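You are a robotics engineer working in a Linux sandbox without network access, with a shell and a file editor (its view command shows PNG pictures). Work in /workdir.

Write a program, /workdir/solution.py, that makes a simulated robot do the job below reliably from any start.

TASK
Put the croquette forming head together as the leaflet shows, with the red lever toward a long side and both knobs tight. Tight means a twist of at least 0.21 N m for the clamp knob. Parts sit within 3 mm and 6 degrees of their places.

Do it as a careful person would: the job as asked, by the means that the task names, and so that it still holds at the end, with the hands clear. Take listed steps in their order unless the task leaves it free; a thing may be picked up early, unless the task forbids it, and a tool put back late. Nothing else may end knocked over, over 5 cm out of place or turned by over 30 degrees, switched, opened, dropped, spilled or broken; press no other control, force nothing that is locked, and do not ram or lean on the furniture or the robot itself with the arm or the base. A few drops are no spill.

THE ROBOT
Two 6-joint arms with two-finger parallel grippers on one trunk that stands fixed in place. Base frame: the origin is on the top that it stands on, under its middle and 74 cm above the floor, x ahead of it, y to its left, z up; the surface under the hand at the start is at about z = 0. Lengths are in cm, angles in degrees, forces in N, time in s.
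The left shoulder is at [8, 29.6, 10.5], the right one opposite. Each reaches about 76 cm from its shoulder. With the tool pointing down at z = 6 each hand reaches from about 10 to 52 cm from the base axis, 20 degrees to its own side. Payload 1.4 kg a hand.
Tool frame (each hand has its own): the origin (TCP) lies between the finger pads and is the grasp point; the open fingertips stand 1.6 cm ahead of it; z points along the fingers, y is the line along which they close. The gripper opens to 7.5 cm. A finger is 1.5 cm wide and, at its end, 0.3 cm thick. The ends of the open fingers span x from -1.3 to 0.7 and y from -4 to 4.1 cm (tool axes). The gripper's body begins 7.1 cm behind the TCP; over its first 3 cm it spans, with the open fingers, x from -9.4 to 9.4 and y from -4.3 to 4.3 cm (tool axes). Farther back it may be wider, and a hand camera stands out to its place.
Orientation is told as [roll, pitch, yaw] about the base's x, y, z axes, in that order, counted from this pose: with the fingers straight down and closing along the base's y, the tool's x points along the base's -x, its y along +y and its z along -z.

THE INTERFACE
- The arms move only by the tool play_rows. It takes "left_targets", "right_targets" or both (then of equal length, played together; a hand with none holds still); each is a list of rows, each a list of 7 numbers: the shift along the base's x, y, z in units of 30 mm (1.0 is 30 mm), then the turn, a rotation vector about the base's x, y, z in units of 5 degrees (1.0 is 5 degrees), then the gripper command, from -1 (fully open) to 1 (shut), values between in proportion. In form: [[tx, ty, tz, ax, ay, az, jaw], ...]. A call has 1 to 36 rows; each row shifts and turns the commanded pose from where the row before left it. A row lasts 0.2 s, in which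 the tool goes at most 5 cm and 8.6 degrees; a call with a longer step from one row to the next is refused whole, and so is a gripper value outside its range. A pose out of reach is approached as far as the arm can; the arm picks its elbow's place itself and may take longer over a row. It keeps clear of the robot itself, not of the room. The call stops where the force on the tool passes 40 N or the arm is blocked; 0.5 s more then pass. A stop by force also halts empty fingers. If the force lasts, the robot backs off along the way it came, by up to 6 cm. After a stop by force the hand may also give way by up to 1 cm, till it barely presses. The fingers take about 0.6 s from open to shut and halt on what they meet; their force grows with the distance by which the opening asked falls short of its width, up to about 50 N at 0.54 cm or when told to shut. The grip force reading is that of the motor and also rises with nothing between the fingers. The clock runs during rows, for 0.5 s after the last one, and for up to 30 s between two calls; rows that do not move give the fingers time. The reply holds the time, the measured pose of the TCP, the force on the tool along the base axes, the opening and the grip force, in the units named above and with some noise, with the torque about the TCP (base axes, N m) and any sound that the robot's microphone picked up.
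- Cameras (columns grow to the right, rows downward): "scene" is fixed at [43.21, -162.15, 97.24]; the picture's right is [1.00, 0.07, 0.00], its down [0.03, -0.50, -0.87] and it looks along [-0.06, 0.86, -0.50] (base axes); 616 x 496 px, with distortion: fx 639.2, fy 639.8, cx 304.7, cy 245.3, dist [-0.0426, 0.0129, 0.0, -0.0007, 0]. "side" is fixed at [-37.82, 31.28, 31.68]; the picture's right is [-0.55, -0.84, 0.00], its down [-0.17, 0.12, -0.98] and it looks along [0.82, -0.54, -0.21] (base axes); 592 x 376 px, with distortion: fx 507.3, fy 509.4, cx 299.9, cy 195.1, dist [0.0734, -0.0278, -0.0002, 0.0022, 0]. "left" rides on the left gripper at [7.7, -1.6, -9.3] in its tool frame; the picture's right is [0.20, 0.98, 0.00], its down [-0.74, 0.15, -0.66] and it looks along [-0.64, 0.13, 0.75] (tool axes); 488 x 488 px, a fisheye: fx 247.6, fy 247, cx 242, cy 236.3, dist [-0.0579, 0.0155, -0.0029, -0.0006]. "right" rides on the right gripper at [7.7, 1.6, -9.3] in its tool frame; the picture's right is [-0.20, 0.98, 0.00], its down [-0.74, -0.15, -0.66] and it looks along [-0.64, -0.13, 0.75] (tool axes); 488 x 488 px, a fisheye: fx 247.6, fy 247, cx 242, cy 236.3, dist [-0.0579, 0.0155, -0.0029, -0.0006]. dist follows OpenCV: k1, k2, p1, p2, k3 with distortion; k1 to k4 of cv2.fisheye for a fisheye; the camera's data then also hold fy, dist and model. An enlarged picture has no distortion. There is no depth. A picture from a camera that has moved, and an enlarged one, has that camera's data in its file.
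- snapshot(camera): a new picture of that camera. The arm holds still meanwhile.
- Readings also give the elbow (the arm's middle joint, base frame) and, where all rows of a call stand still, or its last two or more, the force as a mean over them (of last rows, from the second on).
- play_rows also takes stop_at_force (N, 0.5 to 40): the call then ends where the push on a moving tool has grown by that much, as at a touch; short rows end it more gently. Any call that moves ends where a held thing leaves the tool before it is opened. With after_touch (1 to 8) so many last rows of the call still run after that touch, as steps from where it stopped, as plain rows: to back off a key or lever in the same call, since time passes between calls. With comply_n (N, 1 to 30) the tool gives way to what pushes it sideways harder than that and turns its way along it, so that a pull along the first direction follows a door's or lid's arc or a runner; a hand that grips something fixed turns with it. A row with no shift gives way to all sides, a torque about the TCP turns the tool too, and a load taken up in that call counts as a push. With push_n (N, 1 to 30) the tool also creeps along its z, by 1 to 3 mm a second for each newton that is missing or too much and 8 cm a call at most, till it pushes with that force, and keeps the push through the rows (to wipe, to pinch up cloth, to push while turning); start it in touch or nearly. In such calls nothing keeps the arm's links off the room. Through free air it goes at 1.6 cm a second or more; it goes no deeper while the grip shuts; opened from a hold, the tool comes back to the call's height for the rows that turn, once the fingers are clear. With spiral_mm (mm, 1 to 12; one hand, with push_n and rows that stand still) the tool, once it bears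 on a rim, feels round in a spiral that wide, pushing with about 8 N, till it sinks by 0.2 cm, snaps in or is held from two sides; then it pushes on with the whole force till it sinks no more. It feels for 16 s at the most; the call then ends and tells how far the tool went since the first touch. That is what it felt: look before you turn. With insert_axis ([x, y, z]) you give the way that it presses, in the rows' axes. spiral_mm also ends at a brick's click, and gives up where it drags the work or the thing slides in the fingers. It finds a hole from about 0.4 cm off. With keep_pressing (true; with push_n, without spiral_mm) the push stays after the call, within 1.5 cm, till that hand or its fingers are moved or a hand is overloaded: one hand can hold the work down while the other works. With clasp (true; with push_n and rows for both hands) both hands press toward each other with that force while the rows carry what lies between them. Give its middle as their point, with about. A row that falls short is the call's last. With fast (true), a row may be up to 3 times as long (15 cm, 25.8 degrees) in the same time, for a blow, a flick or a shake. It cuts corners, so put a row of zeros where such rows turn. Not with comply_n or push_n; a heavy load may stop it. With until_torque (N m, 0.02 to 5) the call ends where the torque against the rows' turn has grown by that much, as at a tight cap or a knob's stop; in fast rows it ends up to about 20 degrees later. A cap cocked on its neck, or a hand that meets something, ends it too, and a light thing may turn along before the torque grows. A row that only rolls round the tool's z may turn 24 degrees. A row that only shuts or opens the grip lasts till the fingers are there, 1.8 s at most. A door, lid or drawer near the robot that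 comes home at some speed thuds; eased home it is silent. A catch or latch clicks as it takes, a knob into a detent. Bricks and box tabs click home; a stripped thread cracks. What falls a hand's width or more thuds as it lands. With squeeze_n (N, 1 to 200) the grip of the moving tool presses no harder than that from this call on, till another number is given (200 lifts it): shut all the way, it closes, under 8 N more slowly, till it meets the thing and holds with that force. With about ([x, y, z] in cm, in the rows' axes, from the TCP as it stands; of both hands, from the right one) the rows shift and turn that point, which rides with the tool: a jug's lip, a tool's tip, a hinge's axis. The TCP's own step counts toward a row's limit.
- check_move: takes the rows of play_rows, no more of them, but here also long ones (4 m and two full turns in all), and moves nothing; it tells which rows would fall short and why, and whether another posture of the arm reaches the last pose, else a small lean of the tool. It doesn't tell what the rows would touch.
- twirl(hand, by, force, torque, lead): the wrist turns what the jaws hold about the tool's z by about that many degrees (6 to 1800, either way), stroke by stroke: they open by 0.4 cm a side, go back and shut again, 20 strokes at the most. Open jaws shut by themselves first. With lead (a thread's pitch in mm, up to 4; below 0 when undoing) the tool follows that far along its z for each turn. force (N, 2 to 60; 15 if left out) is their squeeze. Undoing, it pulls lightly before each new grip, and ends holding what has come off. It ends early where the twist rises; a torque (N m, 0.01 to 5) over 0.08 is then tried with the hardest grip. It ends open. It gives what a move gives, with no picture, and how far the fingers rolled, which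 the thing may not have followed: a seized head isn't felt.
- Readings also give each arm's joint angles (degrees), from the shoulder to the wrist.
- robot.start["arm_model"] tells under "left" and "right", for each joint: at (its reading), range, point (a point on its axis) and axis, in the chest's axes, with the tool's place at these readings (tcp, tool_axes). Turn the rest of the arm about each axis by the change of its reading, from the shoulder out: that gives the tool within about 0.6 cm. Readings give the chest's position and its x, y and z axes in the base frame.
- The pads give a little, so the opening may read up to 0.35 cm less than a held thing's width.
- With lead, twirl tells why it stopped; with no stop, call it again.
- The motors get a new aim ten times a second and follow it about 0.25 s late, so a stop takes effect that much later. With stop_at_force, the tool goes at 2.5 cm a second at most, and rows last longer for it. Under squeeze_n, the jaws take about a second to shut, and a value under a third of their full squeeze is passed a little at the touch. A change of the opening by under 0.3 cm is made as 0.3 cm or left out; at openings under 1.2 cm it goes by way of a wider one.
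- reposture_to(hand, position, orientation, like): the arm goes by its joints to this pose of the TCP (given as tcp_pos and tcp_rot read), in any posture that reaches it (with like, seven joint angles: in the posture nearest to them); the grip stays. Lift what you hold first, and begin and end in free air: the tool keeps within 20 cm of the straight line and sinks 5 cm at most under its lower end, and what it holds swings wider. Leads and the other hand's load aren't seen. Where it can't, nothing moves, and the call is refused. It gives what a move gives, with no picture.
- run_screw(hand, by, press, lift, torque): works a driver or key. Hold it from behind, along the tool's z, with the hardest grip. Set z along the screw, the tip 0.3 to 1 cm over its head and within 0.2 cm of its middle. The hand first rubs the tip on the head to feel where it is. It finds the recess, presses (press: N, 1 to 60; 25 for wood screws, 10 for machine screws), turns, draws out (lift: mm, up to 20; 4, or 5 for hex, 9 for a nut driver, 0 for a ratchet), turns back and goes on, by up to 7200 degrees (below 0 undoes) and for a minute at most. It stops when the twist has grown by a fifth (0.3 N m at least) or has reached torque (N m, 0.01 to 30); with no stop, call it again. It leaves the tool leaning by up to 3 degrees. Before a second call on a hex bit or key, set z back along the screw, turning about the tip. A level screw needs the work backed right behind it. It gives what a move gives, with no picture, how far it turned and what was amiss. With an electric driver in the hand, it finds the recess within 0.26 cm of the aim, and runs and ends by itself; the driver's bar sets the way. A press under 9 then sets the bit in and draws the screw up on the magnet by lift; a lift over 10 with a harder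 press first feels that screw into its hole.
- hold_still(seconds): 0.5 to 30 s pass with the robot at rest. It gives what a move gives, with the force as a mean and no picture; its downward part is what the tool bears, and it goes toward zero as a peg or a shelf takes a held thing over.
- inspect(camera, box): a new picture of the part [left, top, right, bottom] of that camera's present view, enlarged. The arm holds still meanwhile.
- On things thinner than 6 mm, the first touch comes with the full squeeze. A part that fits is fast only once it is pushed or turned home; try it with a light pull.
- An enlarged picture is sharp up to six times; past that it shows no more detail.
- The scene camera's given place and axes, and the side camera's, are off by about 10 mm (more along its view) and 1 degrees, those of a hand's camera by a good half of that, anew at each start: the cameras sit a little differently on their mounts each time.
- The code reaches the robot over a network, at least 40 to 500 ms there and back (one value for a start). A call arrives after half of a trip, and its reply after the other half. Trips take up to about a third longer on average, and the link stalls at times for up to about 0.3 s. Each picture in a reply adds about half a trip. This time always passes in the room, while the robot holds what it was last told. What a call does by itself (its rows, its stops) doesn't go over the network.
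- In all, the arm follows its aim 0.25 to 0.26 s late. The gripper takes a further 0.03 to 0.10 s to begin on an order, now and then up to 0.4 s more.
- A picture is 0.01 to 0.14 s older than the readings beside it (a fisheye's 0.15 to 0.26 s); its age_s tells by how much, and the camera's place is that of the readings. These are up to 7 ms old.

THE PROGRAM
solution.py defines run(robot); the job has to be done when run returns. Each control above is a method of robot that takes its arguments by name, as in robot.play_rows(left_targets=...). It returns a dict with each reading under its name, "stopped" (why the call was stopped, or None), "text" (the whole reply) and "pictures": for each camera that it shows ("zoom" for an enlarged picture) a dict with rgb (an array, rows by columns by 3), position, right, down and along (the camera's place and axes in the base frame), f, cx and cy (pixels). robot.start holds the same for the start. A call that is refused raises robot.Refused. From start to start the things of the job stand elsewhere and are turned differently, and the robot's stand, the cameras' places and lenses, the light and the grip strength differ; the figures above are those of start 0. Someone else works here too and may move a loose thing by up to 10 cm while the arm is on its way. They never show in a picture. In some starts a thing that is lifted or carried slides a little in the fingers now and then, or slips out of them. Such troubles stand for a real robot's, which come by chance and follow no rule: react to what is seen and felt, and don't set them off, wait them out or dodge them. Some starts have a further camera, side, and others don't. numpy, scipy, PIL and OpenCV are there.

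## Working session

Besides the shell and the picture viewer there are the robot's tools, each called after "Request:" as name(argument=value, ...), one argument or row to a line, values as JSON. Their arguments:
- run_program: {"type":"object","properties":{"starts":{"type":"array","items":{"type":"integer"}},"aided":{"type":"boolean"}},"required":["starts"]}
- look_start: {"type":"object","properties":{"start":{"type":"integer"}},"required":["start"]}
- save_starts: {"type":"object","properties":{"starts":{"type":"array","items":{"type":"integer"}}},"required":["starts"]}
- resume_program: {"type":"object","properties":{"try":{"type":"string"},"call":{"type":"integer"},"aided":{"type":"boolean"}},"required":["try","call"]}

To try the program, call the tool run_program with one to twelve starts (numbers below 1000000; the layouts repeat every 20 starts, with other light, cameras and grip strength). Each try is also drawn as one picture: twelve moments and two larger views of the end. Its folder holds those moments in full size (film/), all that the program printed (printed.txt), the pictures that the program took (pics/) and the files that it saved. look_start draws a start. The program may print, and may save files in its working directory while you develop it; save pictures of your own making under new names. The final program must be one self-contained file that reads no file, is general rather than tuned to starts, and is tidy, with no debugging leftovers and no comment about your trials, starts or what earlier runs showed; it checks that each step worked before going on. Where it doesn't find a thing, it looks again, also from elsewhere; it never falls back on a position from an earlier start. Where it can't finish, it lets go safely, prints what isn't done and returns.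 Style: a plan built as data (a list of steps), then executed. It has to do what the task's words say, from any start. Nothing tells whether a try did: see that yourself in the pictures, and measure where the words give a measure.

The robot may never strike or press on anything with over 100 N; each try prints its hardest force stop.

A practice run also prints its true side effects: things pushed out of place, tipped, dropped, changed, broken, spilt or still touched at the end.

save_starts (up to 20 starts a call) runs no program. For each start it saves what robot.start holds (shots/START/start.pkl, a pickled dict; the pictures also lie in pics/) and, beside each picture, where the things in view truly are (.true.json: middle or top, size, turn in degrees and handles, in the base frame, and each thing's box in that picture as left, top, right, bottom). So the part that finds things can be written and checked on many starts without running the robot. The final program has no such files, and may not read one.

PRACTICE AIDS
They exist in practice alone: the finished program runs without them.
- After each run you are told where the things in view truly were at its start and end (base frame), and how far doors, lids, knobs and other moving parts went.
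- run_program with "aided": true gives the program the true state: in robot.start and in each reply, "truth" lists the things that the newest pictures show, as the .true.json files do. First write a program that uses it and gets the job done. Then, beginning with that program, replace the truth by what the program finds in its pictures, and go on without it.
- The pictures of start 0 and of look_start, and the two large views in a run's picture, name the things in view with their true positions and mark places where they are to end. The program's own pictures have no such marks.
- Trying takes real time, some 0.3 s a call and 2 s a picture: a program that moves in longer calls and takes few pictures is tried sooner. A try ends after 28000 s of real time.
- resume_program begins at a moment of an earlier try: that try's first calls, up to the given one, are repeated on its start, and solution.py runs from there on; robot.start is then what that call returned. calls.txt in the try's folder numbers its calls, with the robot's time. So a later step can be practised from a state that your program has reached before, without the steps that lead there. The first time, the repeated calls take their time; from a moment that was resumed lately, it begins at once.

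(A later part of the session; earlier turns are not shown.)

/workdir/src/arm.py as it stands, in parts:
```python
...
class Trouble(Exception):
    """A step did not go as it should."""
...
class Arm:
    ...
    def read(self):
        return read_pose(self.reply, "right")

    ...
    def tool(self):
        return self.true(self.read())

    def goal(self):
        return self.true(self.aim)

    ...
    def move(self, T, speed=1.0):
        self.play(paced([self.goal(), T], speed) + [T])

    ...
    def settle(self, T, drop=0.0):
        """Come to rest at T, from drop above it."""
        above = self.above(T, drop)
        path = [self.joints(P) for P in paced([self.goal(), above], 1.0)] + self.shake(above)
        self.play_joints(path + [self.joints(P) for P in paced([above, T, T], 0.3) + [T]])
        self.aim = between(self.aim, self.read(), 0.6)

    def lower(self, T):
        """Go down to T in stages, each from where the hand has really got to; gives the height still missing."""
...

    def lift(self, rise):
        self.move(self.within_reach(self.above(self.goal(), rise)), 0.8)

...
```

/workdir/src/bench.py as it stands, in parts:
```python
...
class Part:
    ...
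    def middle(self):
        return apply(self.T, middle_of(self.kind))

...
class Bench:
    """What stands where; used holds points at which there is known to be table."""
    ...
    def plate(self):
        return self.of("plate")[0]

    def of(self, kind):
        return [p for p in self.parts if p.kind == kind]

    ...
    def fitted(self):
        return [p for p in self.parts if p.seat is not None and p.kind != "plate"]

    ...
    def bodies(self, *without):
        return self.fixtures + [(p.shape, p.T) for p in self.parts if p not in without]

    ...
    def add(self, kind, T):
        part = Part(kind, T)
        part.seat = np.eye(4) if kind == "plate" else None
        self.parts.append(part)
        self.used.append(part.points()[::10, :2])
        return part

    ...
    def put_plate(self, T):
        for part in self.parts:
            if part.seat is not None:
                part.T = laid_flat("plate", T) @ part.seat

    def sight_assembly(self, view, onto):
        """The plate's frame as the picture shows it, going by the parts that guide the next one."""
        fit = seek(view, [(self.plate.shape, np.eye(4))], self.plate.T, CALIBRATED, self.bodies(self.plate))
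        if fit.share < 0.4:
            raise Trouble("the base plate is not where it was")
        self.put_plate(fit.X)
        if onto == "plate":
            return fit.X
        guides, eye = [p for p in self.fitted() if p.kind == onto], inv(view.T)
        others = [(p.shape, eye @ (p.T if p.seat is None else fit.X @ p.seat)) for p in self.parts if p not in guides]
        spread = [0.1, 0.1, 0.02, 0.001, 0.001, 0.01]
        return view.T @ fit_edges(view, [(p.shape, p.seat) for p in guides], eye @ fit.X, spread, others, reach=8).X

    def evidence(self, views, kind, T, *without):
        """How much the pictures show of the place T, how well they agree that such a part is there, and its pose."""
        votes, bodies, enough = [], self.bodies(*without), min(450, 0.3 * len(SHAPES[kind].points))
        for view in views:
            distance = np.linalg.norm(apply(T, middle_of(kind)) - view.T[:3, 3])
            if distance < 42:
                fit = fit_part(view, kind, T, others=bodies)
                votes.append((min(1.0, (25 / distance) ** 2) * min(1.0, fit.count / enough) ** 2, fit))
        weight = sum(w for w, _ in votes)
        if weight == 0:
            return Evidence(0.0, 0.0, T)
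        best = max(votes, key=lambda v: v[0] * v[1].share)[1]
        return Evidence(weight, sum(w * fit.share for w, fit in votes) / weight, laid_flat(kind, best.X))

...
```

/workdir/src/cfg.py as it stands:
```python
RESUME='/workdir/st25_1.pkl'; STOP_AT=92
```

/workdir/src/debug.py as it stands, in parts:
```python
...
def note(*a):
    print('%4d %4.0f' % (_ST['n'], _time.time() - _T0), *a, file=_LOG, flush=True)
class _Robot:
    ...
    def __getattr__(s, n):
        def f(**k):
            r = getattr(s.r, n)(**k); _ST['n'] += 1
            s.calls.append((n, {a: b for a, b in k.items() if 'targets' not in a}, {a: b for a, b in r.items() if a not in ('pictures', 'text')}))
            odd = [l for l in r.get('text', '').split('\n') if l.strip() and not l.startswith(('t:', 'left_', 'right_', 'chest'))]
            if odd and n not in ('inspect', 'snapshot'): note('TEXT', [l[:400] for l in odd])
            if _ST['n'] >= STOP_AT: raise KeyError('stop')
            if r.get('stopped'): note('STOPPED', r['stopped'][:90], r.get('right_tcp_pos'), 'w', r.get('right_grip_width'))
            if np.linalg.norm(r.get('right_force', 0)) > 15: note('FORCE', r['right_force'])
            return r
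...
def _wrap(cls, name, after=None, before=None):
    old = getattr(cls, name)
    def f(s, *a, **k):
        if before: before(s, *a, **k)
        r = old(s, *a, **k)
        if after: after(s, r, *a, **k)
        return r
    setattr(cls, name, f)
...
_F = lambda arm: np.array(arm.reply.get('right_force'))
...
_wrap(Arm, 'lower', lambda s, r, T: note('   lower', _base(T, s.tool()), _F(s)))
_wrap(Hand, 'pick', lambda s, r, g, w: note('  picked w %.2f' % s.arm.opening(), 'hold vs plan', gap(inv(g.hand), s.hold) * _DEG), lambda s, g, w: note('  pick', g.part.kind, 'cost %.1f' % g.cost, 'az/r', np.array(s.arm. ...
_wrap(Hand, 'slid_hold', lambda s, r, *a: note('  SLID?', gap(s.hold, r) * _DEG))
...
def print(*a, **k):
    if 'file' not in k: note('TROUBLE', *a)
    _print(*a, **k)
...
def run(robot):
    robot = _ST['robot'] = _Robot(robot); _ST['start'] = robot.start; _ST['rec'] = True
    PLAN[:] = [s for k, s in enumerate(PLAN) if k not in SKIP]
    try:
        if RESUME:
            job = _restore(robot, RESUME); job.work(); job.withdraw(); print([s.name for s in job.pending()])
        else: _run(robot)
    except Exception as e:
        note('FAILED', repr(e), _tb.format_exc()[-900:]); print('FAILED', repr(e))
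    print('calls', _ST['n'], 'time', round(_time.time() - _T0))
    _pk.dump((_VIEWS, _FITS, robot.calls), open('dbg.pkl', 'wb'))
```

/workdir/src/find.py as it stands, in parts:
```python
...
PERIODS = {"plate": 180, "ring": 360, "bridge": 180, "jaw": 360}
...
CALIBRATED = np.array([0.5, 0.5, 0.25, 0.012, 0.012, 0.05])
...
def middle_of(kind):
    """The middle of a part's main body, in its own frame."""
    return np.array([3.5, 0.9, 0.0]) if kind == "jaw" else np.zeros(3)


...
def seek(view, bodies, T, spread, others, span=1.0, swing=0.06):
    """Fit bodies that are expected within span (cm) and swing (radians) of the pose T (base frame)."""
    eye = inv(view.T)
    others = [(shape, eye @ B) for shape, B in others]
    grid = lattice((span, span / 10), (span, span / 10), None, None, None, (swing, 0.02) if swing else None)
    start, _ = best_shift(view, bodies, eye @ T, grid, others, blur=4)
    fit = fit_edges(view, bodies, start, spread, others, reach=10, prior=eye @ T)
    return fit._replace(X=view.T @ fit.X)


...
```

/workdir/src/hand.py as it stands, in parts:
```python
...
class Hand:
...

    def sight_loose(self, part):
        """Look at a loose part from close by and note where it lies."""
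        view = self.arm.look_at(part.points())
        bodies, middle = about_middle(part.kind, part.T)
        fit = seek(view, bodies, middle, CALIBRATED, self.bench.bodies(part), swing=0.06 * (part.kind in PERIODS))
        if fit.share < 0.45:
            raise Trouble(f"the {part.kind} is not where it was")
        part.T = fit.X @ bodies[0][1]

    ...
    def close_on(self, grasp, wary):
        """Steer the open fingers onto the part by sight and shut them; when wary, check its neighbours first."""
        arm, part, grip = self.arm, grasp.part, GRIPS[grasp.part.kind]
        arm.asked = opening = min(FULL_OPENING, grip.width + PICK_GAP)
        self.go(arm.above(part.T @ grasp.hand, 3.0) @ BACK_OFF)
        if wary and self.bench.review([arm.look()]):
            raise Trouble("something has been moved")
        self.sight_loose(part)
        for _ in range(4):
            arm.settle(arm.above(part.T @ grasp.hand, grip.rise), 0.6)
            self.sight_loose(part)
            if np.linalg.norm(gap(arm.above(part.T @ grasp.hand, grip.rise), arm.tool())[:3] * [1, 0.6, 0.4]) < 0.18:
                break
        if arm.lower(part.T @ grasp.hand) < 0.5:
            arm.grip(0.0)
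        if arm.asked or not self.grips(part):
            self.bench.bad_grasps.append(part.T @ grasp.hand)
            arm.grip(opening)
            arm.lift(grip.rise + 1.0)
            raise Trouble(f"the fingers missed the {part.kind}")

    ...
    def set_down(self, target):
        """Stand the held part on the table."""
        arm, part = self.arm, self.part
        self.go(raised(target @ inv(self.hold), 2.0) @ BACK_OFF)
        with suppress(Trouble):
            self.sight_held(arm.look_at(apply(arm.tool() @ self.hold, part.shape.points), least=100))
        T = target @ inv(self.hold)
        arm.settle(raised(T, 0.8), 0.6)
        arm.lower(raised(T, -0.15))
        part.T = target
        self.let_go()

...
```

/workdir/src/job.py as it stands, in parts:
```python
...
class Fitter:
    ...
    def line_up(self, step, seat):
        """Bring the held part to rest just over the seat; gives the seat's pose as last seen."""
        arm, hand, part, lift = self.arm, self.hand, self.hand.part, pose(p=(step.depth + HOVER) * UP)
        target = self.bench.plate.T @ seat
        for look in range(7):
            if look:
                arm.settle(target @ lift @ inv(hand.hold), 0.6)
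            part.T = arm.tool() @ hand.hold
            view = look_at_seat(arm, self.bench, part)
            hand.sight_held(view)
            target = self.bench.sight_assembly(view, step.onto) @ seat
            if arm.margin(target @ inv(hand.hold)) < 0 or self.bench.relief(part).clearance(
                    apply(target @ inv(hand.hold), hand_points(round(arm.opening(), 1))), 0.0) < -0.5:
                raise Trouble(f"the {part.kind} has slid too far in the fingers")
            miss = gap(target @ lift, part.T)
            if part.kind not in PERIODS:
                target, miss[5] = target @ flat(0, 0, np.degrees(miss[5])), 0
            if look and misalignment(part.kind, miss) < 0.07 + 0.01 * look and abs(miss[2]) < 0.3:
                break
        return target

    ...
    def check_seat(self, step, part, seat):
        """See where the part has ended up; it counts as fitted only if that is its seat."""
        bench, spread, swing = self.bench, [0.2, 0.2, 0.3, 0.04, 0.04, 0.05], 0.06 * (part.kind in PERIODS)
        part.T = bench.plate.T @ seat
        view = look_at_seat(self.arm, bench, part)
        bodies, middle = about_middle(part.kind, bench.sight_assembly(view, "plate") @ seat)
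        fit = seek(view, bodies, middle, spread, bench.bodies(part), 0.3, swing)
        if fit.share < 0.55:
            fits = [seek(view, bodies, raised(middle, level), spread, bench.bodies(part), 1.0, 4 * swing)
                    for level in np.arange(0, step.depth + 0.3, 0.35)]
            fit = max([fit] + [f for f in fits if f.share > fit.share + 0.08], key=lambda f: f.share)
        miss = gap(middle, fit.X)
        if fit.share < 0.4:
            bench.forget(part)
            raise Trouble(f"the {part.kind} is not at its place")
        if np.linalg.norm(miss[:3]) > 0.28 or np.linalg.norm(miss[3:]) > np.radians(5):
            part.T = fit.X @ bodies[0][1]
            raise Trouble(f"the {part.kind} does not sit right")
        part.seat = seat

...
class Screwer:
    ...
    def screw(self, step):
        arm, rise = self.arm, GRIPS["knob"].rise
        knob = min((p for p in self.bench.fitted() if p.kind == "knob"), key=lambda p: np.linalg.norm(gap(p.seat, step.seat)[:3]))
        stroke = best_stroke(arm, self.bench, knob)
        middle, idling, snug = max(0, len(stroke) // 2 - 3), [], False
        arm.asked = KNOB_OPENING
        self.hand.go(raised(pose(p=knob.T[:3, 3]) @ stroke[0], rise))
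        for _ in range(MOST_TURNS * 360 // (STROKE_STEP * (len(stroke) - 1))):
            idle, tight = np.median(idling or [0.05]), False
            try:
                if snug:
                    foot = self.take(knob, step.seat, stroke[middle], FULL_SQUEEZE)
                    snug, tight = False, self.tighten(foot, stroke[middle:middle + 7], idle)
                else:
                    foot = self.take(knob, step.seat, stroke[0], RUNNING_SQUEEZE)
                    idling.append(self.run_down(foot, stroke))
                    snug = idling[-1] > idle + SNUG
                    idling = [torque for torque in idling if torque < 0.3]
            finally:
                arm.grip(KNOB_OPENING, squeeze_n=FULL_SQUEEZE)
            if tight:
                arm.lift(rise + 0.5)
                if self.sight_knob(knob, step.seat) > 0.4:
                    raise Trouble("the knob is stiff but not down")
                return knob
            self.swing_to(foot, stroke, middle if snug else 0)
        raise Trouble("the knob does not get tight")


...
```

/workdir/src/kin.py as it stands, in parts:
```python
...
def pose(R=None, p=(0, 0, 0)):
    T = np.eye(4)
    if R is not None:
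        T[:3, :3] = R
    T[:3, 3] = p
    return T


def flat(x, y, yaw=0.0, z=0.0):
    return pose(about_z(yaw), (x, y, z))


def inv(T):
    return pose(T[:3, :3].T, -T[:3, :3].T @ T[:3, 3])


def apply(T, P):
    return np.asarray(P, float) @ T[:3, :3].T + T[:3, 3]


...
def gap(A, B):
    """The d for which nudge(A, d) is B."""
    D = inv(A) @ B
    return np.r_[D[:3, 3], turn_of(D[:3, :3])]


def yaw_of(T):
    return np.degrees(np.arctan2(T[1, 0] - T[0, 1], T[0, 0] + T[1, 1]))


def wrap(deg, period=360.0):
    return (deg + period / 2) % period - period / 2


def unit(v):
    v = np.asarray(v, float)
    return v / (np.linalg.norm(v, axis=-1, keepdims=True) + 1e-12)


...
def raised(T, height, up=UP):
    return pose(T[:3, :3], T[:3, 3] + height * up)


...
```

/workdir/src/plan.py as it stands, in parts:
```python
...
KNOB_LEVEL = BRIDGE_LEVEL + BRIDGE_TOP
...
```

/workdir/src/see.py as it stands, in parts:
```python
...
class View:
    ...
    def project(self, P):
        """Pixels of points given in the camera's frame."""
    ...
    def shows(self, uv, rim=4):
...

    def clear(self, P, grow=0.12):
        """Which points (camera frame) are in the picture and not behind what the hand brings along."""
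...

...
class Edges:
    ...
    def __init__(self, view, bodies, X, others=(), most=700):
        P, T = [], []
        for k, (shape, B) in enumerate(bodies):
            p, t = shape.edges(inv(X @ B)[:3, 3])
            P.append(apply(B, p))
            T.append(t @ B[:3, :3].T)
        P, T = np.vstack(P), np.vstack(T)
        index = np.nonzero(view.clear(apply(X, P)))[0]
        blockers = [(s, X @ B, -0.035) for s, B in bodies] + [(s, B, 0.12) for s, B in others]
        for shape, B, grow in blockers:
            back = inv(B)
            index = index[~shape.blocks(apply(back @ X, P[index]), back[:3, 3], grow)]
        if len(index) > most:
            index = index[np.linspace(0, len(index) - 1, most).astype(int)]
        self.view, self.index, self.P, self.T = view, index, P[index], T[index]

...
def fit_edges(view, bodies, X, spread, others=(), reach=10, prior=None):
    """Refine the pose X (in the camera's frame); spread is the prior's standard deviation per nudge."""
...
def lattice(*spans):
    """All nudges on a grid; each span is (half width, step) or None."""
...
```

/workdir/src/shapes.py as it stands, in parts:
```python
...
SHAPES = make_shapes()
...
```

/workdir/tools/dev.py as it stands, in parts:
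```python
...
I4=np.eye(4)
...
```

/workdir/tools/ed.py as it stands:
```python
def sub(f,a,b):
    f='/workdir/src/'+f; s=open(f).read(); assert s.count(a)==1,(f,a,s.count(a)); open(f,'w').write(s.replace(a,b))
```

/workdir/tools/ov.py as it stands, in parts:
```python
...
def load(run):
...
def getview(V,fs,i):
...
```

View /tmp/a.png

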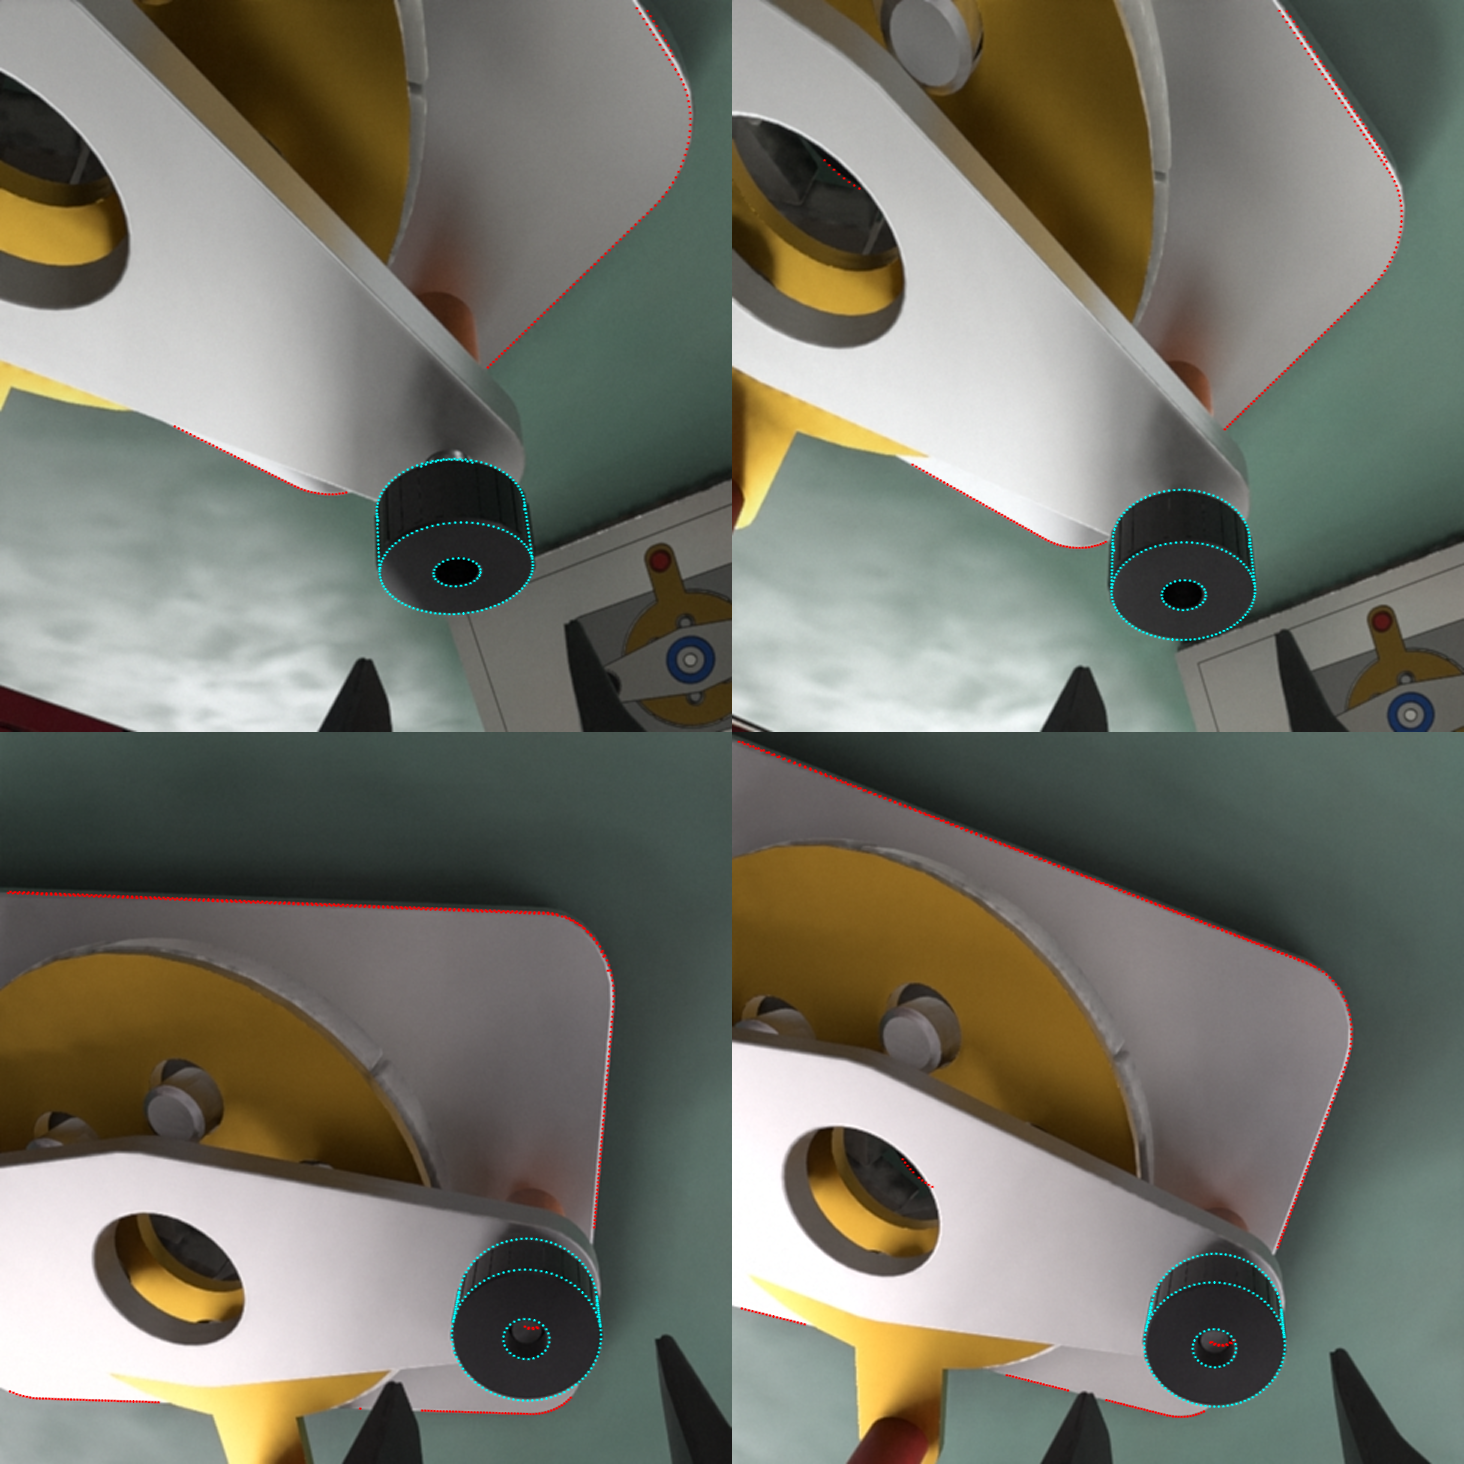

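```bash
cd /workdir; python3 - <<'E'
exec(open('tools/ed.py').read())
s=open('src/bench.py').read()
a=s.index("    def sight_assembly(");b=s.index("    def evidence(")
s=s[:a]+'''    def sight_assembly(self, view, without=None):
        """The plate's frame as the picture shows it, going by the plate and all that is fitted to it."""
        fixed = [self.plate] + [p for p in self.fitted() if p is not without]
        fit = seek(view, [(p.shape, p.seat) for p in fixed], self.plate.T, CALIBRATED, self.bodies(*fixed))
        if fit.share < 0.4:
            raise Trouble("the base plate is not where it was")
        self.put_plate(fit.X)
        return fit.X

    def sight_guides(self, view, kind):
        """The plate's frame, going in the end only by the parts of one kind, which are to guide the next."""
        frame, eye = self.sight_assembly(view), inv(view.T)
        guides = [p for p in self.of(kind) if p.seat is not None]
        others = [(p.shape, eye @ (p.T if p.seat is None else frame @ p.seat)) for p in self.parts if p not in guides]
        spread = [0.1, 0.1, 0.02, 0.001, 0.001, 0.01]
        return view.T @ fit_edges(view, [(p.shape, p.seat) for p in guides], eye @ frame, spread, others, reach=8).X

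'''+s[b:]
open('src/bench.py','w').write(s)
sub('job.py','self.bench.sight_assembly(view, step.onto)','self.bench.sight_guides(view, step.onto)')
sub('job.py','bench.sight_assembly(view, "plate") @ seat)','bench.sight_assembly(view) @ seat)')
sub('job.py','bench.sight_assembly(view, "plate") @ seat\n','bench.sight_assembly(view, knob) @ seat\n')
sub('see.py',"""        index = np.nonzero(view.clear(apply(X, P)))[0]
""","""        index = np.nonzero(view.shows(view.project(apply(X, P))))[0]
        index = index[::1 + len(index) // (6 * most)]
        index = index[view.clear(apply(X, P[index]))]
""")
sub('see.py',"self.view, self.index, self.P, self.T = view, index, P[index], T[index]","self.view, self.P, self.T = view, P[index], T[index]")
E
cat > tools/t18.py <<'E'
# whole-assembly reference: replay check/knob views
exec(open('/workdir/tools/ov.py').read().split("if __name__")[0])
import time
DEG=np.array([1,1,1,57.3,57.3,57.3])
for name in sys.argv[1:]:
  run=f'/workdir/runs/{name}';V,F,C,fs=load(run);byv={}
  for f in F: byv.setdefault(f[0],[]).append(f)
  rows={}
  for i,L in byv.items():
    if len(L)<2 or not L[0][1] or L[0][1][0][0]!='plate' or len(L[0][1])!=1: continue
    v=getview(V,fs,i);pf,kf=L[0],L[1];kind=kf[1][0][0]
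    P=v.T@pf[5];b=Bench(np.array([6.,-30,0]));b.add('plate',P);me=v.T@kf[2]@kf[1][0][1];mine=None
    for k,B in pf[3]:
        if k=='leaflet':continue
        T=v.T@B;p=b.add(k,T)
        if k==kind and np.linalg.norm(T[:3,3]-me[:3,3])<1.3 and (k!='jaw' or abs(wrap(yaw_of(T)-yaw_of(me)))<20): mine=p;seat=inv(P)@T
        elif T[2,3]>1.2: p.seat=inv(P)@T
    if mine is None: continue
    t=time.time();X=b.sight_assembly(v);t=time.time()-t
    if kind=='knob':
        fit=seek(v,[(SHAPES['knob'],I4)],X@seat,[0.2,0.2,0.3,.04,.04,.05],b.bodies(mine),0.3,0);me=fit.X
        seat=flat(seat[0,3],0,0,KNOB_LEVEL)
    m=pose(p=middle_of(kind))
    rows.setdefault(kind,[]).append(np.r_[gap(v.T@pf[2]@seat@m,me@m)[:3],gap(X@seat@m,me@m)[:3],t])
  print(name)
  for k,r in rows.items():
    r=np.array(r)
    if k=='knob': print(' knob z old',r[:,2].round(2),'\n      z new',r[:,5].round(2),'\n  xy old/new max',np.abs(r[:,:2]).max().round(2),np.abs(r[:,3:5]).max().round(2),'t',r[:,6].mean().round(2))
    else: print(' ',k,'old',np.linalg.norm(r[:,:3],axis=1).round(2),'new',np.linalg.norm(r[:,3:6],axis=1).round(2))
E
python3 tools/t18.py 020_start22 020_start23 020_start20 2>&1 | cut -c1-330
```

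```text
020_start22
  jaw old [0.07 0.07 0.05 0.07 0.11 0.14] new [0.07 0.05 0.04 0.06 0.05 0.09]
  ring old [0.18] new [0.16]
  sleeve old [0.02 0.07] new [0.04 0.05]
  bridge old [0.11] new [0.14]
 knob z old [ 0.95  0.88  0.83  0.77  0.7   0.64  0.58  0.53  0.48  0.41  0.36  0.3   0.23  0.19 -0.01  0.27  0.74  0.93  0.88  0.82  0.76  0.69  0.62  0.58  0.5   0.44  0.37  0.3   0.24  0.18  0.19  0.24  0.58
  0.2   0.19  0.21  0.45  0.17  0.19  0.37] 
      z new [0.9  0.94 0.9  0.84 0.77 0.7  0.65 0.58 0.53 0.47 0.41 0.34 0.29 0.24 0.25 0.23 0.79 0.88 0.84 0.78 0.71 0.64 0.57 0.53 0.46 0.4  0.33 0.27 0.21 0.16 0.16 0.2  0.28 0.14 0.14 0.19 0.29 0.14 0.18
 0.29] 
  xy old/new max 0.27 0.16 t 0.14
  nozzle old [0.22] new [0.26]
  tube old [0.17] new [0.12]
020_start23
  jaw old [0.15 0.06 0.08 0.09 0.06 0.09] new [0.15 0.04 0.06 0.09 0.08 0.05]
  ring old [0.15] new [0.12]
  sleeve old [0.15 0.01] new [0.09 0.22]
  bridge old [0.15] new [0.08]
 knob z old [0.82 0.85 0.79 0.74 0.66 0.62 0.55 0.49 0.43 0.4  0.33 0.25 0.15 0.09 0.13 0.24 1.08 1.17 1.08 1.09 1.07 1.11 1.06] 
      z new [0.89 0.94 0.89 0.83 0.75 0.69 0.63 0.57 0.52 0.45 0.38 0.3  0.24 0.19 0.16 0.24 0.78 0.82 0.78 0.78 0.78 0.81 0.76] 
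  xy old/new max 0.31 0.09 t 0.13
020_start20
  jaw old [0.1  0.11 0.09 0.1  0.17 0.11] new [0.1  0.07 0.1  0.09 0.18 0.15]
  ring old [0.11] new [0.14]
  sleeve old [0.08 0.06] new [0.09 0.06]
  bridge old [0.13] new [0.13]
 knob z old [ 0.76  0.66  0.51  0.53  0.56  0.47  0.42  0.37  0.36  0.3   0.28  0.2   0.11  0.12  0.06  0.01  0.04 -0.11 -0.12  0.06  0.09  0.81  0.94  0.88  0.8   0.74  0.68  0.62  0.56  0.52  0.46  0.35  0.29
  0.23  0.21  0.16 -0.16 -0.03] 
      z new [0.85 0.85 0.84 0.77 0.8  0.69 0.67 0.66 0.6  0.51 0.5  0.45 0.34 0.37 0.3  0.31 0.27 0.13 0.12 0.02 0.07 0.82 0.84 0.78 0.71 0.65 0.59 0.53 0.47 0.43 0.37 0.27 0.2  0.14 0.11 0.07 0.02 0.11] 
  xy old/new max 0.25 0.17 t 0.14
  nozzle old [0.1] new [0.08]
  tube old [0.09] new [0.1]
```

```bash
cd /workdir; python3 - <<'E'
exec(open('tools/ed.py').read())
sub('find.py',"""    grid = lattice((span, span / 10), (span, span / 10), None, None, None, (swing, 0.02) if swing else None)
""","""    across = (span, min(span / 10, 0.1))
    grid = lattice(across, across, None, None, None, (swing, 0.02) if swing else None)
""")
sub('hand.py',"def sight_loose(self, part):","def sight_loose(self, part, span=1.0):")
sub('hand.py',"self.bench.bodies(part), swing=0.06 * (part.kind in PERIODS))","self.bench.bodies(part), span, 0.06 * (part.kind in PERIODS))")
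sub('hand.py',"""        self.sight_loose(part)
        for _""","""        self.sight_loose(part, 2.0)
        for _""")
sub('hand.py',"""        arm.settle(raised(T, 0.8), 0.6)
        arm.lower(raised(T, -0.15))
""","""        arm.settle(raised(T, 1.0), 0.6)
        arm.touch_down(2.8)
""")
sub('arm.py',"""    def lift(self, rise):""","""    def touch_down(self, most):
        \"\"\"Go down step by step until the hand stays behind its aim, then ease off.\"\"\"
        top, height = self.goal(), self.tool()[2, 3]
        for depth in np.arange(0.4, most, 0.4):
            self.move(raised(top, -depth), 0.3)
            lag = depth - height + self.tool()[2, 3]
            if lag > 0.6:
                self.move(raised(top, lag - depth - 0.25))
                return

    def lift(self, rise):""")
sub('job.py',"""        miss = gap(middle, fit.X)
        if fit.share < 0.4:""","""        shift, sight_line = fit.X[:3, 3] - middle[:3, 3], unit(middle[:3, 3] - view.T[:3, 3])
        shift -= 0.5 * (shift @ sight_line) * sight_line
        if fit.share < 0.4:""")
sub('job.py',"if np.linalg.norm(miss[:3]) > 0.28 or np.linalg.norm(miss[3:]) > np.radians(5):","if np.linalg.norm(shift) > 0.28 or np.linalg.norm(gap(middle, fit.X)[3:]) > np.radians(5):")
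sub('job.py',"step.seat) > 0.4:","step.seat) > 0.5:")
sub('debug.py',"""not l.startswith(('t:', 'left_', 'right_', 'chest'))]""","""not l.startswith(('t:', 'left_', 'right_', 'chest', 'right joints allow', 'left joints allow'))]""")
sub('debug.py',"""round(_time.time() - _T0))
""","""round(_time.time() - _T0), 'cpu', round(_time.process_time()), 'MB', __import__('resource').getrusage(0).ru_maxrss // 1000)
""")
sub('debug.py',"""_wrap(Hand, 'pick',""","""_wrap(Arm, 'touch_down', lambda s, r, m: note('   touched', s.tool()[:3, 3], s.goal()[:3, 3], _F(s)))
_wrap(Hand, 'pick',""")
E
echo "" > src/cfg.py; ./build.sh debug.py cfg.py; (for i in $(seq 1 40); do sleep 60; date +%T; top -b -n1 | sed -n '3,4p;8,14p' | cut -c1-100; done > /tmp/top.txt 2>&1 &)
```

```text
(no output)
```

Request:
run_program(
  starts=[28,47,43,45,44,29,30,37],
  aided=true,
)

```text
start 28: the program ran to its end; ended at 1792 s after 805 calls; force stops 0; side effects: none; picture: runs/022_start28/film.png
truly, at the start (base frame, cm): forming head plate middle [50.6, -18.7, 3.6], turned -42.0 degrees; iris jaw middle [17.2, -24.8, 1.5], turned 140.0 degrees; iris jaw middle [34.8, -9.6, 1.5], turned 39.0 degrees; iris jaw middle [25.0, -15.6, 1.5], turned -21.0 degrees; iris jaw middle [29.5, 13.4, 1.5], turned 167.0 degrees; iris jaw middle [44.5, -0.1, 1.5], turned 165.0 degrees; iris jaw middle [35.8, 4.0, 1.5], turned 114.0 degrees; drive ring middle [62.6, -31.8, 1.7], turned 141.0 degrees; bridge plate middle [39.9, -29.1, 0.5], turned -40.0 degrees; dough nozzle middle [51.1, -41.0, 1.7], turned 78.0 degrees; filling tube middle [20.7, -6.3, 2.2], turned 62.0 degrees; spacer sleeve middle [38.3, -47.2, 1.6], turned -98.0 degrees; spacer sleeve middle [51.2, -48.6,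 1.6], turned -25.0 degrees; clamp knob middle [38.4, -39.1, 0.9], turned -1.0 degrees; clamp knob middle [74.1, -19.7, 0.9], turned 152.0 degrees; forming head leaflet middle [58.6, 10.2, 13.3], turned -44.0 degrees
truly, at the end (base frame, cm): forming head plate middle [50.6, -18.7, 3.6], turned -42.0 degrees; iris jaw middle [50.3, -15.6, 3.1], turned 78.0 degrees; iris jaw middle [50.8, -21.8, 3.1], turned -101.0 degrees; iris jaw middle [48.0, -20.5, 3.1], turned -162.0 degrees; iris jaw middle [53.1, -16.9, 3.1], turned 19.0 degrees; iris jaw middle [53.3, -20.0, 3.1], turned -41.0 degrees; iris jaw middle [47.7, -17.3, 3.1], turned 138.0 degrees; drive ring middle [52.0, -17.1, 4.7], turned 138.0 degrees; bridge plate middle [50.6, -18.7, 5.3], turned -42.0 degrees; dough nozzle middle [50.5, -18.7, 6.6], turned 105.0 degrees; filling tube middle [50.5, -18.7, 7.5], turned 15.0 degrees; spacer sleeve middle [56.4, -23.8, 3.2], turned -60.0 degrees; spacer sleeve middle [44.8, -13.5, 3.2], turned 23.0 degrees; clamp knob middle [56.4, -23.9, 6.7], turned -7.0 degrees; clamp knob middle [44.8, -13.5, 6.7], turned -175.0 degrees
jaw 3 on its pin: something has been moved
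drive ring over the pegs: the arm stopped (stopped in row 5 (right hand): the held thing left the tool; the commanded pose is now the measured one)
second knob on its stud: the fingers missed the knob
second knob on its stud: the knob is not in the hand as it should be
The forming head is put together.
calls 805 time 3362 cpu 102 MB 470

start 47: the program ran to its end; ended at 1675 s after 730 calls; force stops 0; side effects: none; picture: runs/022_start47/film.png
truly, at the start (base frame, cm): forming head plate middle [46.5, -17.2, 3.6], turned -37.0 degrees; iris jaw middle [18.0, -33.2, 1.5], turned -95.0 degrees; iris jaw middle [22.6, -20.8, 1.5], turned -139.0 degrees; iris jaw middle [31.8, 10.6, 1.5], turned -103.0 degrees; iris jaw middle [30.3, -11.4, 1.5], turned -156.0 degrees; iris jaw middle [61.3, -11.6, 1.5], turned -135.0 degrees; iris jaw middle [40.0, -1.7, 1.5], turned -40.0 degrees; drive ring middle [62.9, -34.0, 1.7], turned -100.0 degrees; bridge plate middle [37.6, -29.9, 0.5], turned -44.0 degrees; dough nozzle middle [66.3, -16.4, 1.7], turned -114.0 degrees; filling tube middle [55.0, -4.4, 2.2], turned 3.0 degrees; spacer sleeve middle [36.4, -36.7, 1.6], turned 129.0 degrees; spacer sleeve middle [46.2, -41.8, 1.6], turned -120.0 degrees; clamp knob middle [30.9, -0.2, 0.9], turned -65.0 degrees; clamp knob middle [52.4, -43.5, 0.9], turned -62.0 degrees; forming head leaflet middle [58.4, 11.7, 13.3], turned -44.0 degrees
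truly, at the end (base frame, cm): forming head plate middle [49.0, -17.1, 3.6], turned -29.0 degrees; iris jaw middle [51.1, -14.8, 3.1], turned 32.0 degrees; iris jaw middle [46.9, -19.4, 3.1], turned -149.0 degrees; iris jaw middle [52.0, -17.8, 3.1], turned -29.0 degrees; iris jaw middle [45.9, -16.5, 3.1], turned 150.0 degrees; iris jaw middle [48.0, -14.1, 3.1], turned 90.0 degrees; iris jaw middle [49.9, -20.1, 3.1], turned -88.0 degrees; drive ring middle [47.8, -19.0, 4.7], turned -29.0 degrees; bridge plate middle [49.0, -17.0, 5.3], turned -29.0 degrees; dough nozzle middle [48.9, -17.0, 6.6], turned -66.0 degrees; filling tube middle [48.9, -16.9, 7.5], turned -7.0 degrees; spacer sleeve middle [55.9, -20.8, 3.2], turned 151.0 degrees; spacer sleeve middle [42.2, -13.3, 3.2], turned -70.0 degrees; clamp knob middle [55.9, -20.8, 6.7], turned -126.0 degrees; clamp knob middle [42.2, -13.3, 6.7], turned -29.0 degrees
jaw 5 on its pin: the jaw does not sit right
first knob screwed tight: the fingers missed the knob
second knob on its stud: the knob is not where it was
The forming head is put together.
calls 730 time 3221 cpu 86 MB 470

start 43: the program ran to its end; ended at 1769 s after 715 calls; force stops 0; side effects: none; picture: runs/022_start43/film.png
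truly, at the start (base frame, cm): forming head plate middle [46.1, -14.4, 3.6], turned -117.0 degrees; iris jaw middle [41.5, 8.2, 1.5], turned -30.0 degrees; iris jaw middle [30.3, -9.6, 1.5], turned 81.0 degrees; iris jaw middle [16.9, 11.4, 1.5], turned -27.0 degrees; iris jaw middle [17.4, -2.9, 1.5], turned -142.0 degrees; iris jaw middle [34.1, 2.5, 1.5], turned 74.0 degrees; iris jaw middle [28.4, 10.5, 1.5], turned -120.0 degrees; drive ring middle [54.6, -32.4, 1.7], turned -35.0 degrees; bridge plate middle [26.0, -34.9, 0.5], turned -56.0 degrees; dough nozzle middle [43.8, -41.7, 1.7], turned 77.0 degrees; filling tube middle [15.2, -10.5, 2.2], turned 80.0 degrees; spacer sleeve middle [51.6, -0.4, 1.6], turned -73.0 degrees; spacer sleeve middle [32.0, -26.6, 1.6], turned -62.0 degrees; clamp knob middle [32.1, 16.1, 0.9], turned 51.0 degrees; clamp knob middle [60.8, -18.4, 0.9], turned 67.0 degrees; forming head leaflet middle [53.7, 16.9, 13.3], turned -45.0 degrees
truly, at the end (base frame, cm): forming head plate middle [46.1, -14.3, 3.6], turned -117.0 degrees; iris jaw middle [48.3, -16.4, 3.1], turned -56.0 degrees; iris jaw middle [49.0, -13.3, 3.1], turned 4.0 degrees; iris jaw middle [45.4, -17.4, 3.1], turned -116.0 degrees; iris jaw middle [43.7, -12.3, 3.1], turned 122.0 degrees; iris jaw middle [46.6, -11.3, 3.1], turned 62.0 degrees; iris jaw middle [43.0, -15.4, 3.1], turned -178.0 degrees; drive ring middle [48.0, -15.2, 4.7], turned 63.0 degrees; bridge plate middle [46.0, -14.3, 5.3], turned 62.0 degrees; dough nozzle middle [46.0, -14.3, 6.6], turned 121.0 degrees; filling tube middle [45.9, -14.4, 7.5], turned 35.0 degrees; spacer sleeve middle [49.7, -7.4, 3.2], turned -75.0 degrees; spacer sleeve middle [42.5, -21.3, 3.2], turned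 -55.0 degrees; clamp knob middle [42.5, -21.3, 6.7], turned -23.0 degrees; clamp knob middle [49.7, -7.4, 6.7], turned 56.0 degrees
jaw 3 on its pin: the jaw is not where it was
second knob on its stud: the knob is not where it was
second knob on its stud: the knob is not where it was
second knob on its stud: the knob is not where it was
The forming head is put together.
calls 715 time 3285 cpu 79 MB 458

start 45: the program ran to its end; ended at 1302 s after 575 calls; force stops 0; side effects: none; picture: runs/022_start45/film.png
truly, at the start (base frame, cm): forming head plate middle [36.1, -13.5, 3.6], turned -48.0 degrees; iris jaw middle [12.6, -15.3, 1.5], turned 110.0 degrees; iris jaw middle [33.5, 13.3, 1.5], turned -151.0 degrees; iris jaw middle [18.6, -2.1, 1.5], turned 46.0 degrees; iris jaw middle [25.9, 6.0, 1.5], turned 35.0 degrees; iris jaw middle [10.9, 12.6, 1.5], turned -18.0 degrees; iris jaw middle [50.3, -4.0, 1.5], turned -133.0 degrees; drive ring middle [51.0, -23.6, 1.7], turned 137.0 degrees; bridge plate middle [30.3, -38.6, 0.5], turned 147.0 degrees; dough nozzle middle [58.2, -13.4, 1.7], turned 174.0 degrees; filling tube middle [56.5, -6.8, 2.2], turned 28.0 degrees; spacer sleeve middle [61.0, -25.8, 1.6], turned 93.0 degrees; spacer sleeve middle [20.7, -13.1, 1.6], turned -107.0 degrees; clamp knob middle [24.1, -17.3, 0.9], turned 156.0 degrees; clamp knob middle [44.0, 0.5, 0.9], turned 142.0 degrees; forming head leaflet middle [53.6, 16.9, 13.3], turned -45.0 degrees
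truly, at the end (base frame, cm): forming head plate middle [36.1, -13.5, 3.6], turned -48.0 degrees; iris jaw middle [33.4, -11.9, 3.1], turned 132.0 degrees; iris jaw middle [36.2, -10.4, 3.1], turned 71.0 degrees; iris jaw middle [38.8, -15.2, 3.1], turned -49.0 degrees; iris jaw middle [36.0, -16.6, 3.1], turned -108.0 degrees; iris jaw middle [33.3, -15.0, 3.1], turned -168.0 degrees; iris jaw middle [38.8, -12.1, 3.1], turned 12.0 degrees; drive ring middle [37.7, -12.0, 4.7], turned 132.0 degrees; bridge plate middle [36.1, -13.5, 5.3], turned 132.0 degrees; dough nozzle middle [36.1, -13.4, 6.6], turned -175.0 degrees; filling tube middle [36.1, -13.4, 7.5], turned 30.0 degrees; spacer sleeve middle [30.9, -7.6, 3.2], turned 114.0 degrees; spacer sleeve middle [41.3, -19.3, 3.2], turned -145.0 degrees; clamp knob middle [41.2, -19.3, 6.7], turned 111.0 degrees; clamp knob middle [30.9, -7.7, 6.7], turned 117.0 degrees
The forming head is put together.
calls 575 time 2755 cpu 63 MB 451

start 44: the program ran to its end; ended at 1648 s after 634 calls; force stops 0; side effects: none; picture: runs/022_start44/film.png
truly, at the start (base frame, cm): forming head plate middle [45.2, -30.2, 3.6], turned -43.0 degrees; iris jaw middle [29.5, -3.8, 1.5], turned 144.0 degrees; iris jaw middle [35.9, 1.5, 1.5], turned 52.0 degrees; iris jaw middle [25.1, -10.3, 1.5], turned 133.0 degrees; iris jaw middle [28.2, -22.9, 1.5], turned 39.0 degrees; iris jaw middle [33.7, -15.7, 1.5], turned -124.0 degrees; iris jaw middle [42.2, -4.8, 1.5], turned 151.0 degrees; drive ring middle [61.3, -39.9, 1.7], turned 131.0 degrees; bridge plate middle [27.0, -43.6, 0.5], turned 7.0 degrees; dough nozzle middle [61.3, -24.3, 1.7], turned -49.0 degrees; filling tube middle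 [56.1, -19.1, 2.2], turned -61.0 degrees; spacer sleeve middle [48.4, -44.7, 1.6], turned -179.0 degrees; spacer sleeve middle [41.6, -55.5, 1.6], turned 146.0 degrees; clamp knob middle [23.6, -27.9, 0.9], turned 165.0 degrees; clamp knob middle [46.3, -12.2, 0.9], turned 172.0 degrees; forming head leaflet middle [61.7, 2.1, 13.3], turned -45.0 degrees
truly, at the end (base frame, cm): forming head plate middle [45.2, -30.2, 3.6], turned -43.0 degrees; iris jaw middle [42.3, -28.8, 3.1], turned 137.0 degrees; iris jaw middle [45.3, -33.3, 3.1], turned -102.0 degrees; iris jaw middle [47.7, -28.4, 3.1], turned 17.0 degrees; iris jaw middle [47.9, -31.6, 3.1], turned -42.0 degrees; iris jaw middle [42.6, -31.9, 3.1], turned -163.0 degrees; iris jaw middle [44.9, -27.1, 3.1], turned 77.0 degrees; drive ring middle [46.6, -28.6, 4.7], turned 138.0 degrees; bridge plate middle [45.2, -30.2, 5.3], turned -43.0 degrees; dough nozzle middle [45.2, -30.2, 6.6], turned -57.0 degrees; filling tube middle [45.2, -30.2, 7.5], turned -79.0 degrees; spacer sleeve middle [51.0, -35.4, 3.2], turned -166.0 degrees; spacer sleeve middle [39.5, -24.9, 3.2], turned -140.0 degrees; clamp knob middle [39.4, -24.9, 6.7], turned 162.0 degrees; clamp knob middle [50.9, -35.4, 6.7], turned 115.0 degrees
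drive ring over the pegs: the arm stopped (stopped in row 4 (right hand): the held thing left the tool; the commanded pose is now the measured one)
The forming head is put together.
calls 634 time 3313 cpu 69 MB 452

start 29: the program ran to its end; ended at 1542 s after 676 calls; force stops 0; side effects: none; picture: runs/022_start29/film.png
truly, at the start (base frame, cm): forming head plate middle [42.0, -12.5, 3.6], turned -34.0 degrees; iris jaw middle [15.9, -20.0, 1.5], turned -102.0 degrees; iris jaw middle [18.8, 1.5, 1.5], turned 92.0 degrees; iris jaw middle [42.3, 7.1, 1.5], turned -127.0 degrees; iris jaw middle [9.2, -11.9, 1.5], turned 85.0 degrees; iris jaw middle [28.1, 7.5, 1.5], turned -60.0 degrees; iris jaw middle [21.8, -10.0, 1.5], turned 38.0 degrees; drive ring middle [54.8, -24.8, 1.7], turned 135.0 degrees; bridge plate middle [30.5, -21.7, 0.5], turned -42.0 degrees; dough nozzle middle [61.0, -11.3, 1.7], turned 92.0 degrees; filling tube middle [50.6, -2.7, 2.2], turned -109.0 degrees; spacer sleeve middle [43.4, -32.2, 1.6], turned 106.0 degrees; spacer sleeve middle [50.2, -35.0, 1.6], turned 38.0 degrees; clamp knob middle [27.1, 18.9, 0.9], turned 167.0 degrees; clamp knob middle [24.3, -26.2, 0.9], turned -179.0 degrees; forming head leaflet middle [53.6, 16.9, 13.3], turned -45.0 degrees
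truly, at the end (base frame, cm): forming head plate middle [41.9, -12.5, 3.6], turned -34.0 degrees; iris jaw middle [38.9, -11.6, 3.1], turned 145.0 degrees; iris jaw middle [44.2, -10.4, 3.1], turned 27.0 degrees; iris jaw middle [41.2, -9.5, 3.1], turned 85.0 degrees; iris jaw middle [44.9, -13.5, 3.1], turned -33.0 degrees; iris jaw middle [39.6, -14.6, 3.1], turned -154.0 degrees; iris jaw middle [42.6, -15.6, 3.1], turned -95.0 degrees; drive ring middle [43.2, -10.8, 4.7], turned 146.0 degrees; bridge plate middle [41.9, -12.5, 5.3], turned -34.0 degrees; dough nozzle middle [41.9, -12.5, 6.6], turned 59.0 degrees; filling tube middle [41.9, -12.5, 7.5], turned -108.0 degrees; spacer sleeve middle [48.4, -16.8, 3.2], turned 125.0 degrees; spacer sleeve middle [35.5, -8.1, 3.2], turned 66.0 degrees; clamp knob middle [35.5, -8.1, 6.7], turned 113.0 degrees; clamp knob middle [48.4, -16.8, 6.7], turned 174.0 degrees
The forming head is put together.
calls 676 time 3092 cpu 76 MB 452

start 30: the program ran to its end; ended at 1707 s after 630 calls; force stops 0; side effects: none; picture: runs/022_start30/film.png
truly, at the start (base frame, cm): forming head plate middle [39.2, -14.3, 3.6], turned -43.0 degrees; iris jaw middle [12.9, -13.9, 1.5], turned -173.0 degrees; iris jaw middle [19.8, 17.9, 1.5], turned 43.0 degrees; iris jaw middle [16.2, -4.8, 1.5], turned -137.0 degrees; iris jaw middle [26.8, -4.1, 1.5], turned 29.0 degrees; iris jaw middle [42.3, 4.0, 1.5], turned -37.0 degrees; iris jaw middle [29.9, 6.4, 1.5], turned 161.0 degrees; drive ring middle [60.8, -19.9, 1.7], turned 145.0 degrees; bridge plate middle [31.8, -26.4, 0.5], turned -42.0 degrees; dough nozzle middle [47.3, -28.7, 1.7], turned -104.0 degrees; filling tube middle [47.7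, -5.0, 2.2], turned 50.0 degrees; spacer sleeve middle [55.6, -32.5, 1.6], turned -150.0 degrees; spacer sleeve middle [27.1, -43.1, 1.6], turned 157.0 degrees; clamp knob middle [54.4, -8.3, 0.9], turned -73.0 degrees; clamp knob middle [33.6, 14.6, 0.9], turned -49.0 degrees; forming head leaflet middle [54.5, 15.8, 13.3], turned -45.0 degrees
truly, at the end (base frame, cm): forming head plate middle [39.2, -14.3, 3.6], turned -43.0 degrees; iris jaw middle [39.0, -11.1, 3.1], turned 77.0 degrees; iris jaw middle [41.8, -12.6, 3.1], turned 16.0 degrees; iris jaw middle [36.6, -16.0, 3.1], turned -164.0 degrees; iris jaw middle [39.4, -17.4, 3.1], turned -103.0 degrees; iris jaw middle [42.0, -15.7, 3.1], turned -43.0 degrees; iris jaw middle [36.5, -12.9, 3.1], turned 137.0 degrees; drive ring middle [40.8, -12.7, 4.7], turned 136.0 degrees; bridge plate middle [39.3, -14.3, 5.3], turned -43.0 degrees; dough nozzle middle [39.3, -14.2, 6.6], turned -78.0 degrees; filling tube middle [39.3, -14.2, 7.5], turned 46.0 degrees; spacer sleeve middle [33.6, -8.9, 3.2], turned -108.0 degrees; spacer sleeve middle [44.9, -19.6, 3.2], turned -170.0 degrees; clamp knob middle [44.9, -19.6, 6.7], turned -108.0 degrees; clamp knob middle [33.5, -8.9, 6.7], turned -98.0 degrees
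first sleeve on its stud: something has been moved
The forming head is put together.
calls 630 time 3366 cpu 74 MB 452

start 37: the program ran to its end; ended at 1483 s after 612 calls; force stops 0; side effects: none; picture: runs/022_start37/film.png
truly, at the start (base frame, cm): forming head plate middle [42.2, -23.0, 3.6], turned -51.0 degrees; iris jaw middle [29.9, -47.2, 1.5], turned 11.0 degrees; iris jaw middle [17.6, -34.4, 1.5], turned -22.0 degrees; iris jaw middle [12.2, -17.5, 1.5], turned -114.0 degrees; iris jaw middle [24.0, -7.5, 1.5], turned -85.0 degrees; iris jaw middle [36.9, -2.1, 1.5], turned -29.0 degrees; iris jaw middle [29.1, 4.2, 1.5], turned 78.0 degrees; drive ring middle [63.2, -28.0, 1.7], turned -45.0 degrees; bridge plate middle [31.0, -29.5, 0.5], turned -48.0 degrees; dough nozzle middle [49.0, -8.9, 1.7], turned -138.0 degrees; filling tube middle [42.7, -7.0, 2.2], turned 33.0 degrees; spacer sleeve middle [39.9, -42.5, 1.6], turned 108.0 degrees; spacer sleeve middle [31.8, -39.7, 1.6], turned 43.0 degrees; clamp knob middle [20.3, 7.1, 0.9], turned -58.0 degrees; clamp knob middle [58.2, -15.1, 0.9], turned 44.0 degrees; forming head leaflet middle [53.7, 9.8, 13.3], turned -45.0 degrees
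truly, at the end (base frame, cm): forming head plate middle [44.8, -26.1, 3.6], turned -55.0 degrees; iris jaw middle [42.4, -24.0, 3.1], turned 125.0 degrees; iris jaw middle [47.8, -24.9, 3.1], turned 5.0 degrees; iris jaw middle [45.4, -22.9, 3.1], turned 65.0 degrees; iris jaw middle [41.9, -27.2, 3.1], turned -175.0 degrees; iris jaw middle [44.3, -29.2, 3.1], turned -115.0 degrees; iris jaw middle [47.2, -28.0, 3.1], turned -55.0 degrees; drive ring middle [43.0, -27.2, 4.7], turned -55.0 degrees; bridge plate middle [44.9, -26.0, 5.3], turned -56.0 degrees; dough nozzle middle [44.9, -26.0, 6.6], turned -174.0 degrees; filling tube middle [44.8, -26.0, 7.5], turned 12.0 degrees; spacer sleeve middle [40.4, -19.7, 3.2], turned 146.0 degrees; spacer sleeve middle [49.3, -32.5, 3.2], turned 62.0 degrees; clamp knob middle [49.3, -32.5, 6.7], turned -160.0 degrees; clamp knob middle [40.4, -19.6, 6.7], turned 24.0 degrees
bridge on the studs: the hand cannot get at the bridge
bridge on the studs: the base plate is not where it was
The forming head is put together.
calls 612 time 3254 cpu 69 MB 466
```

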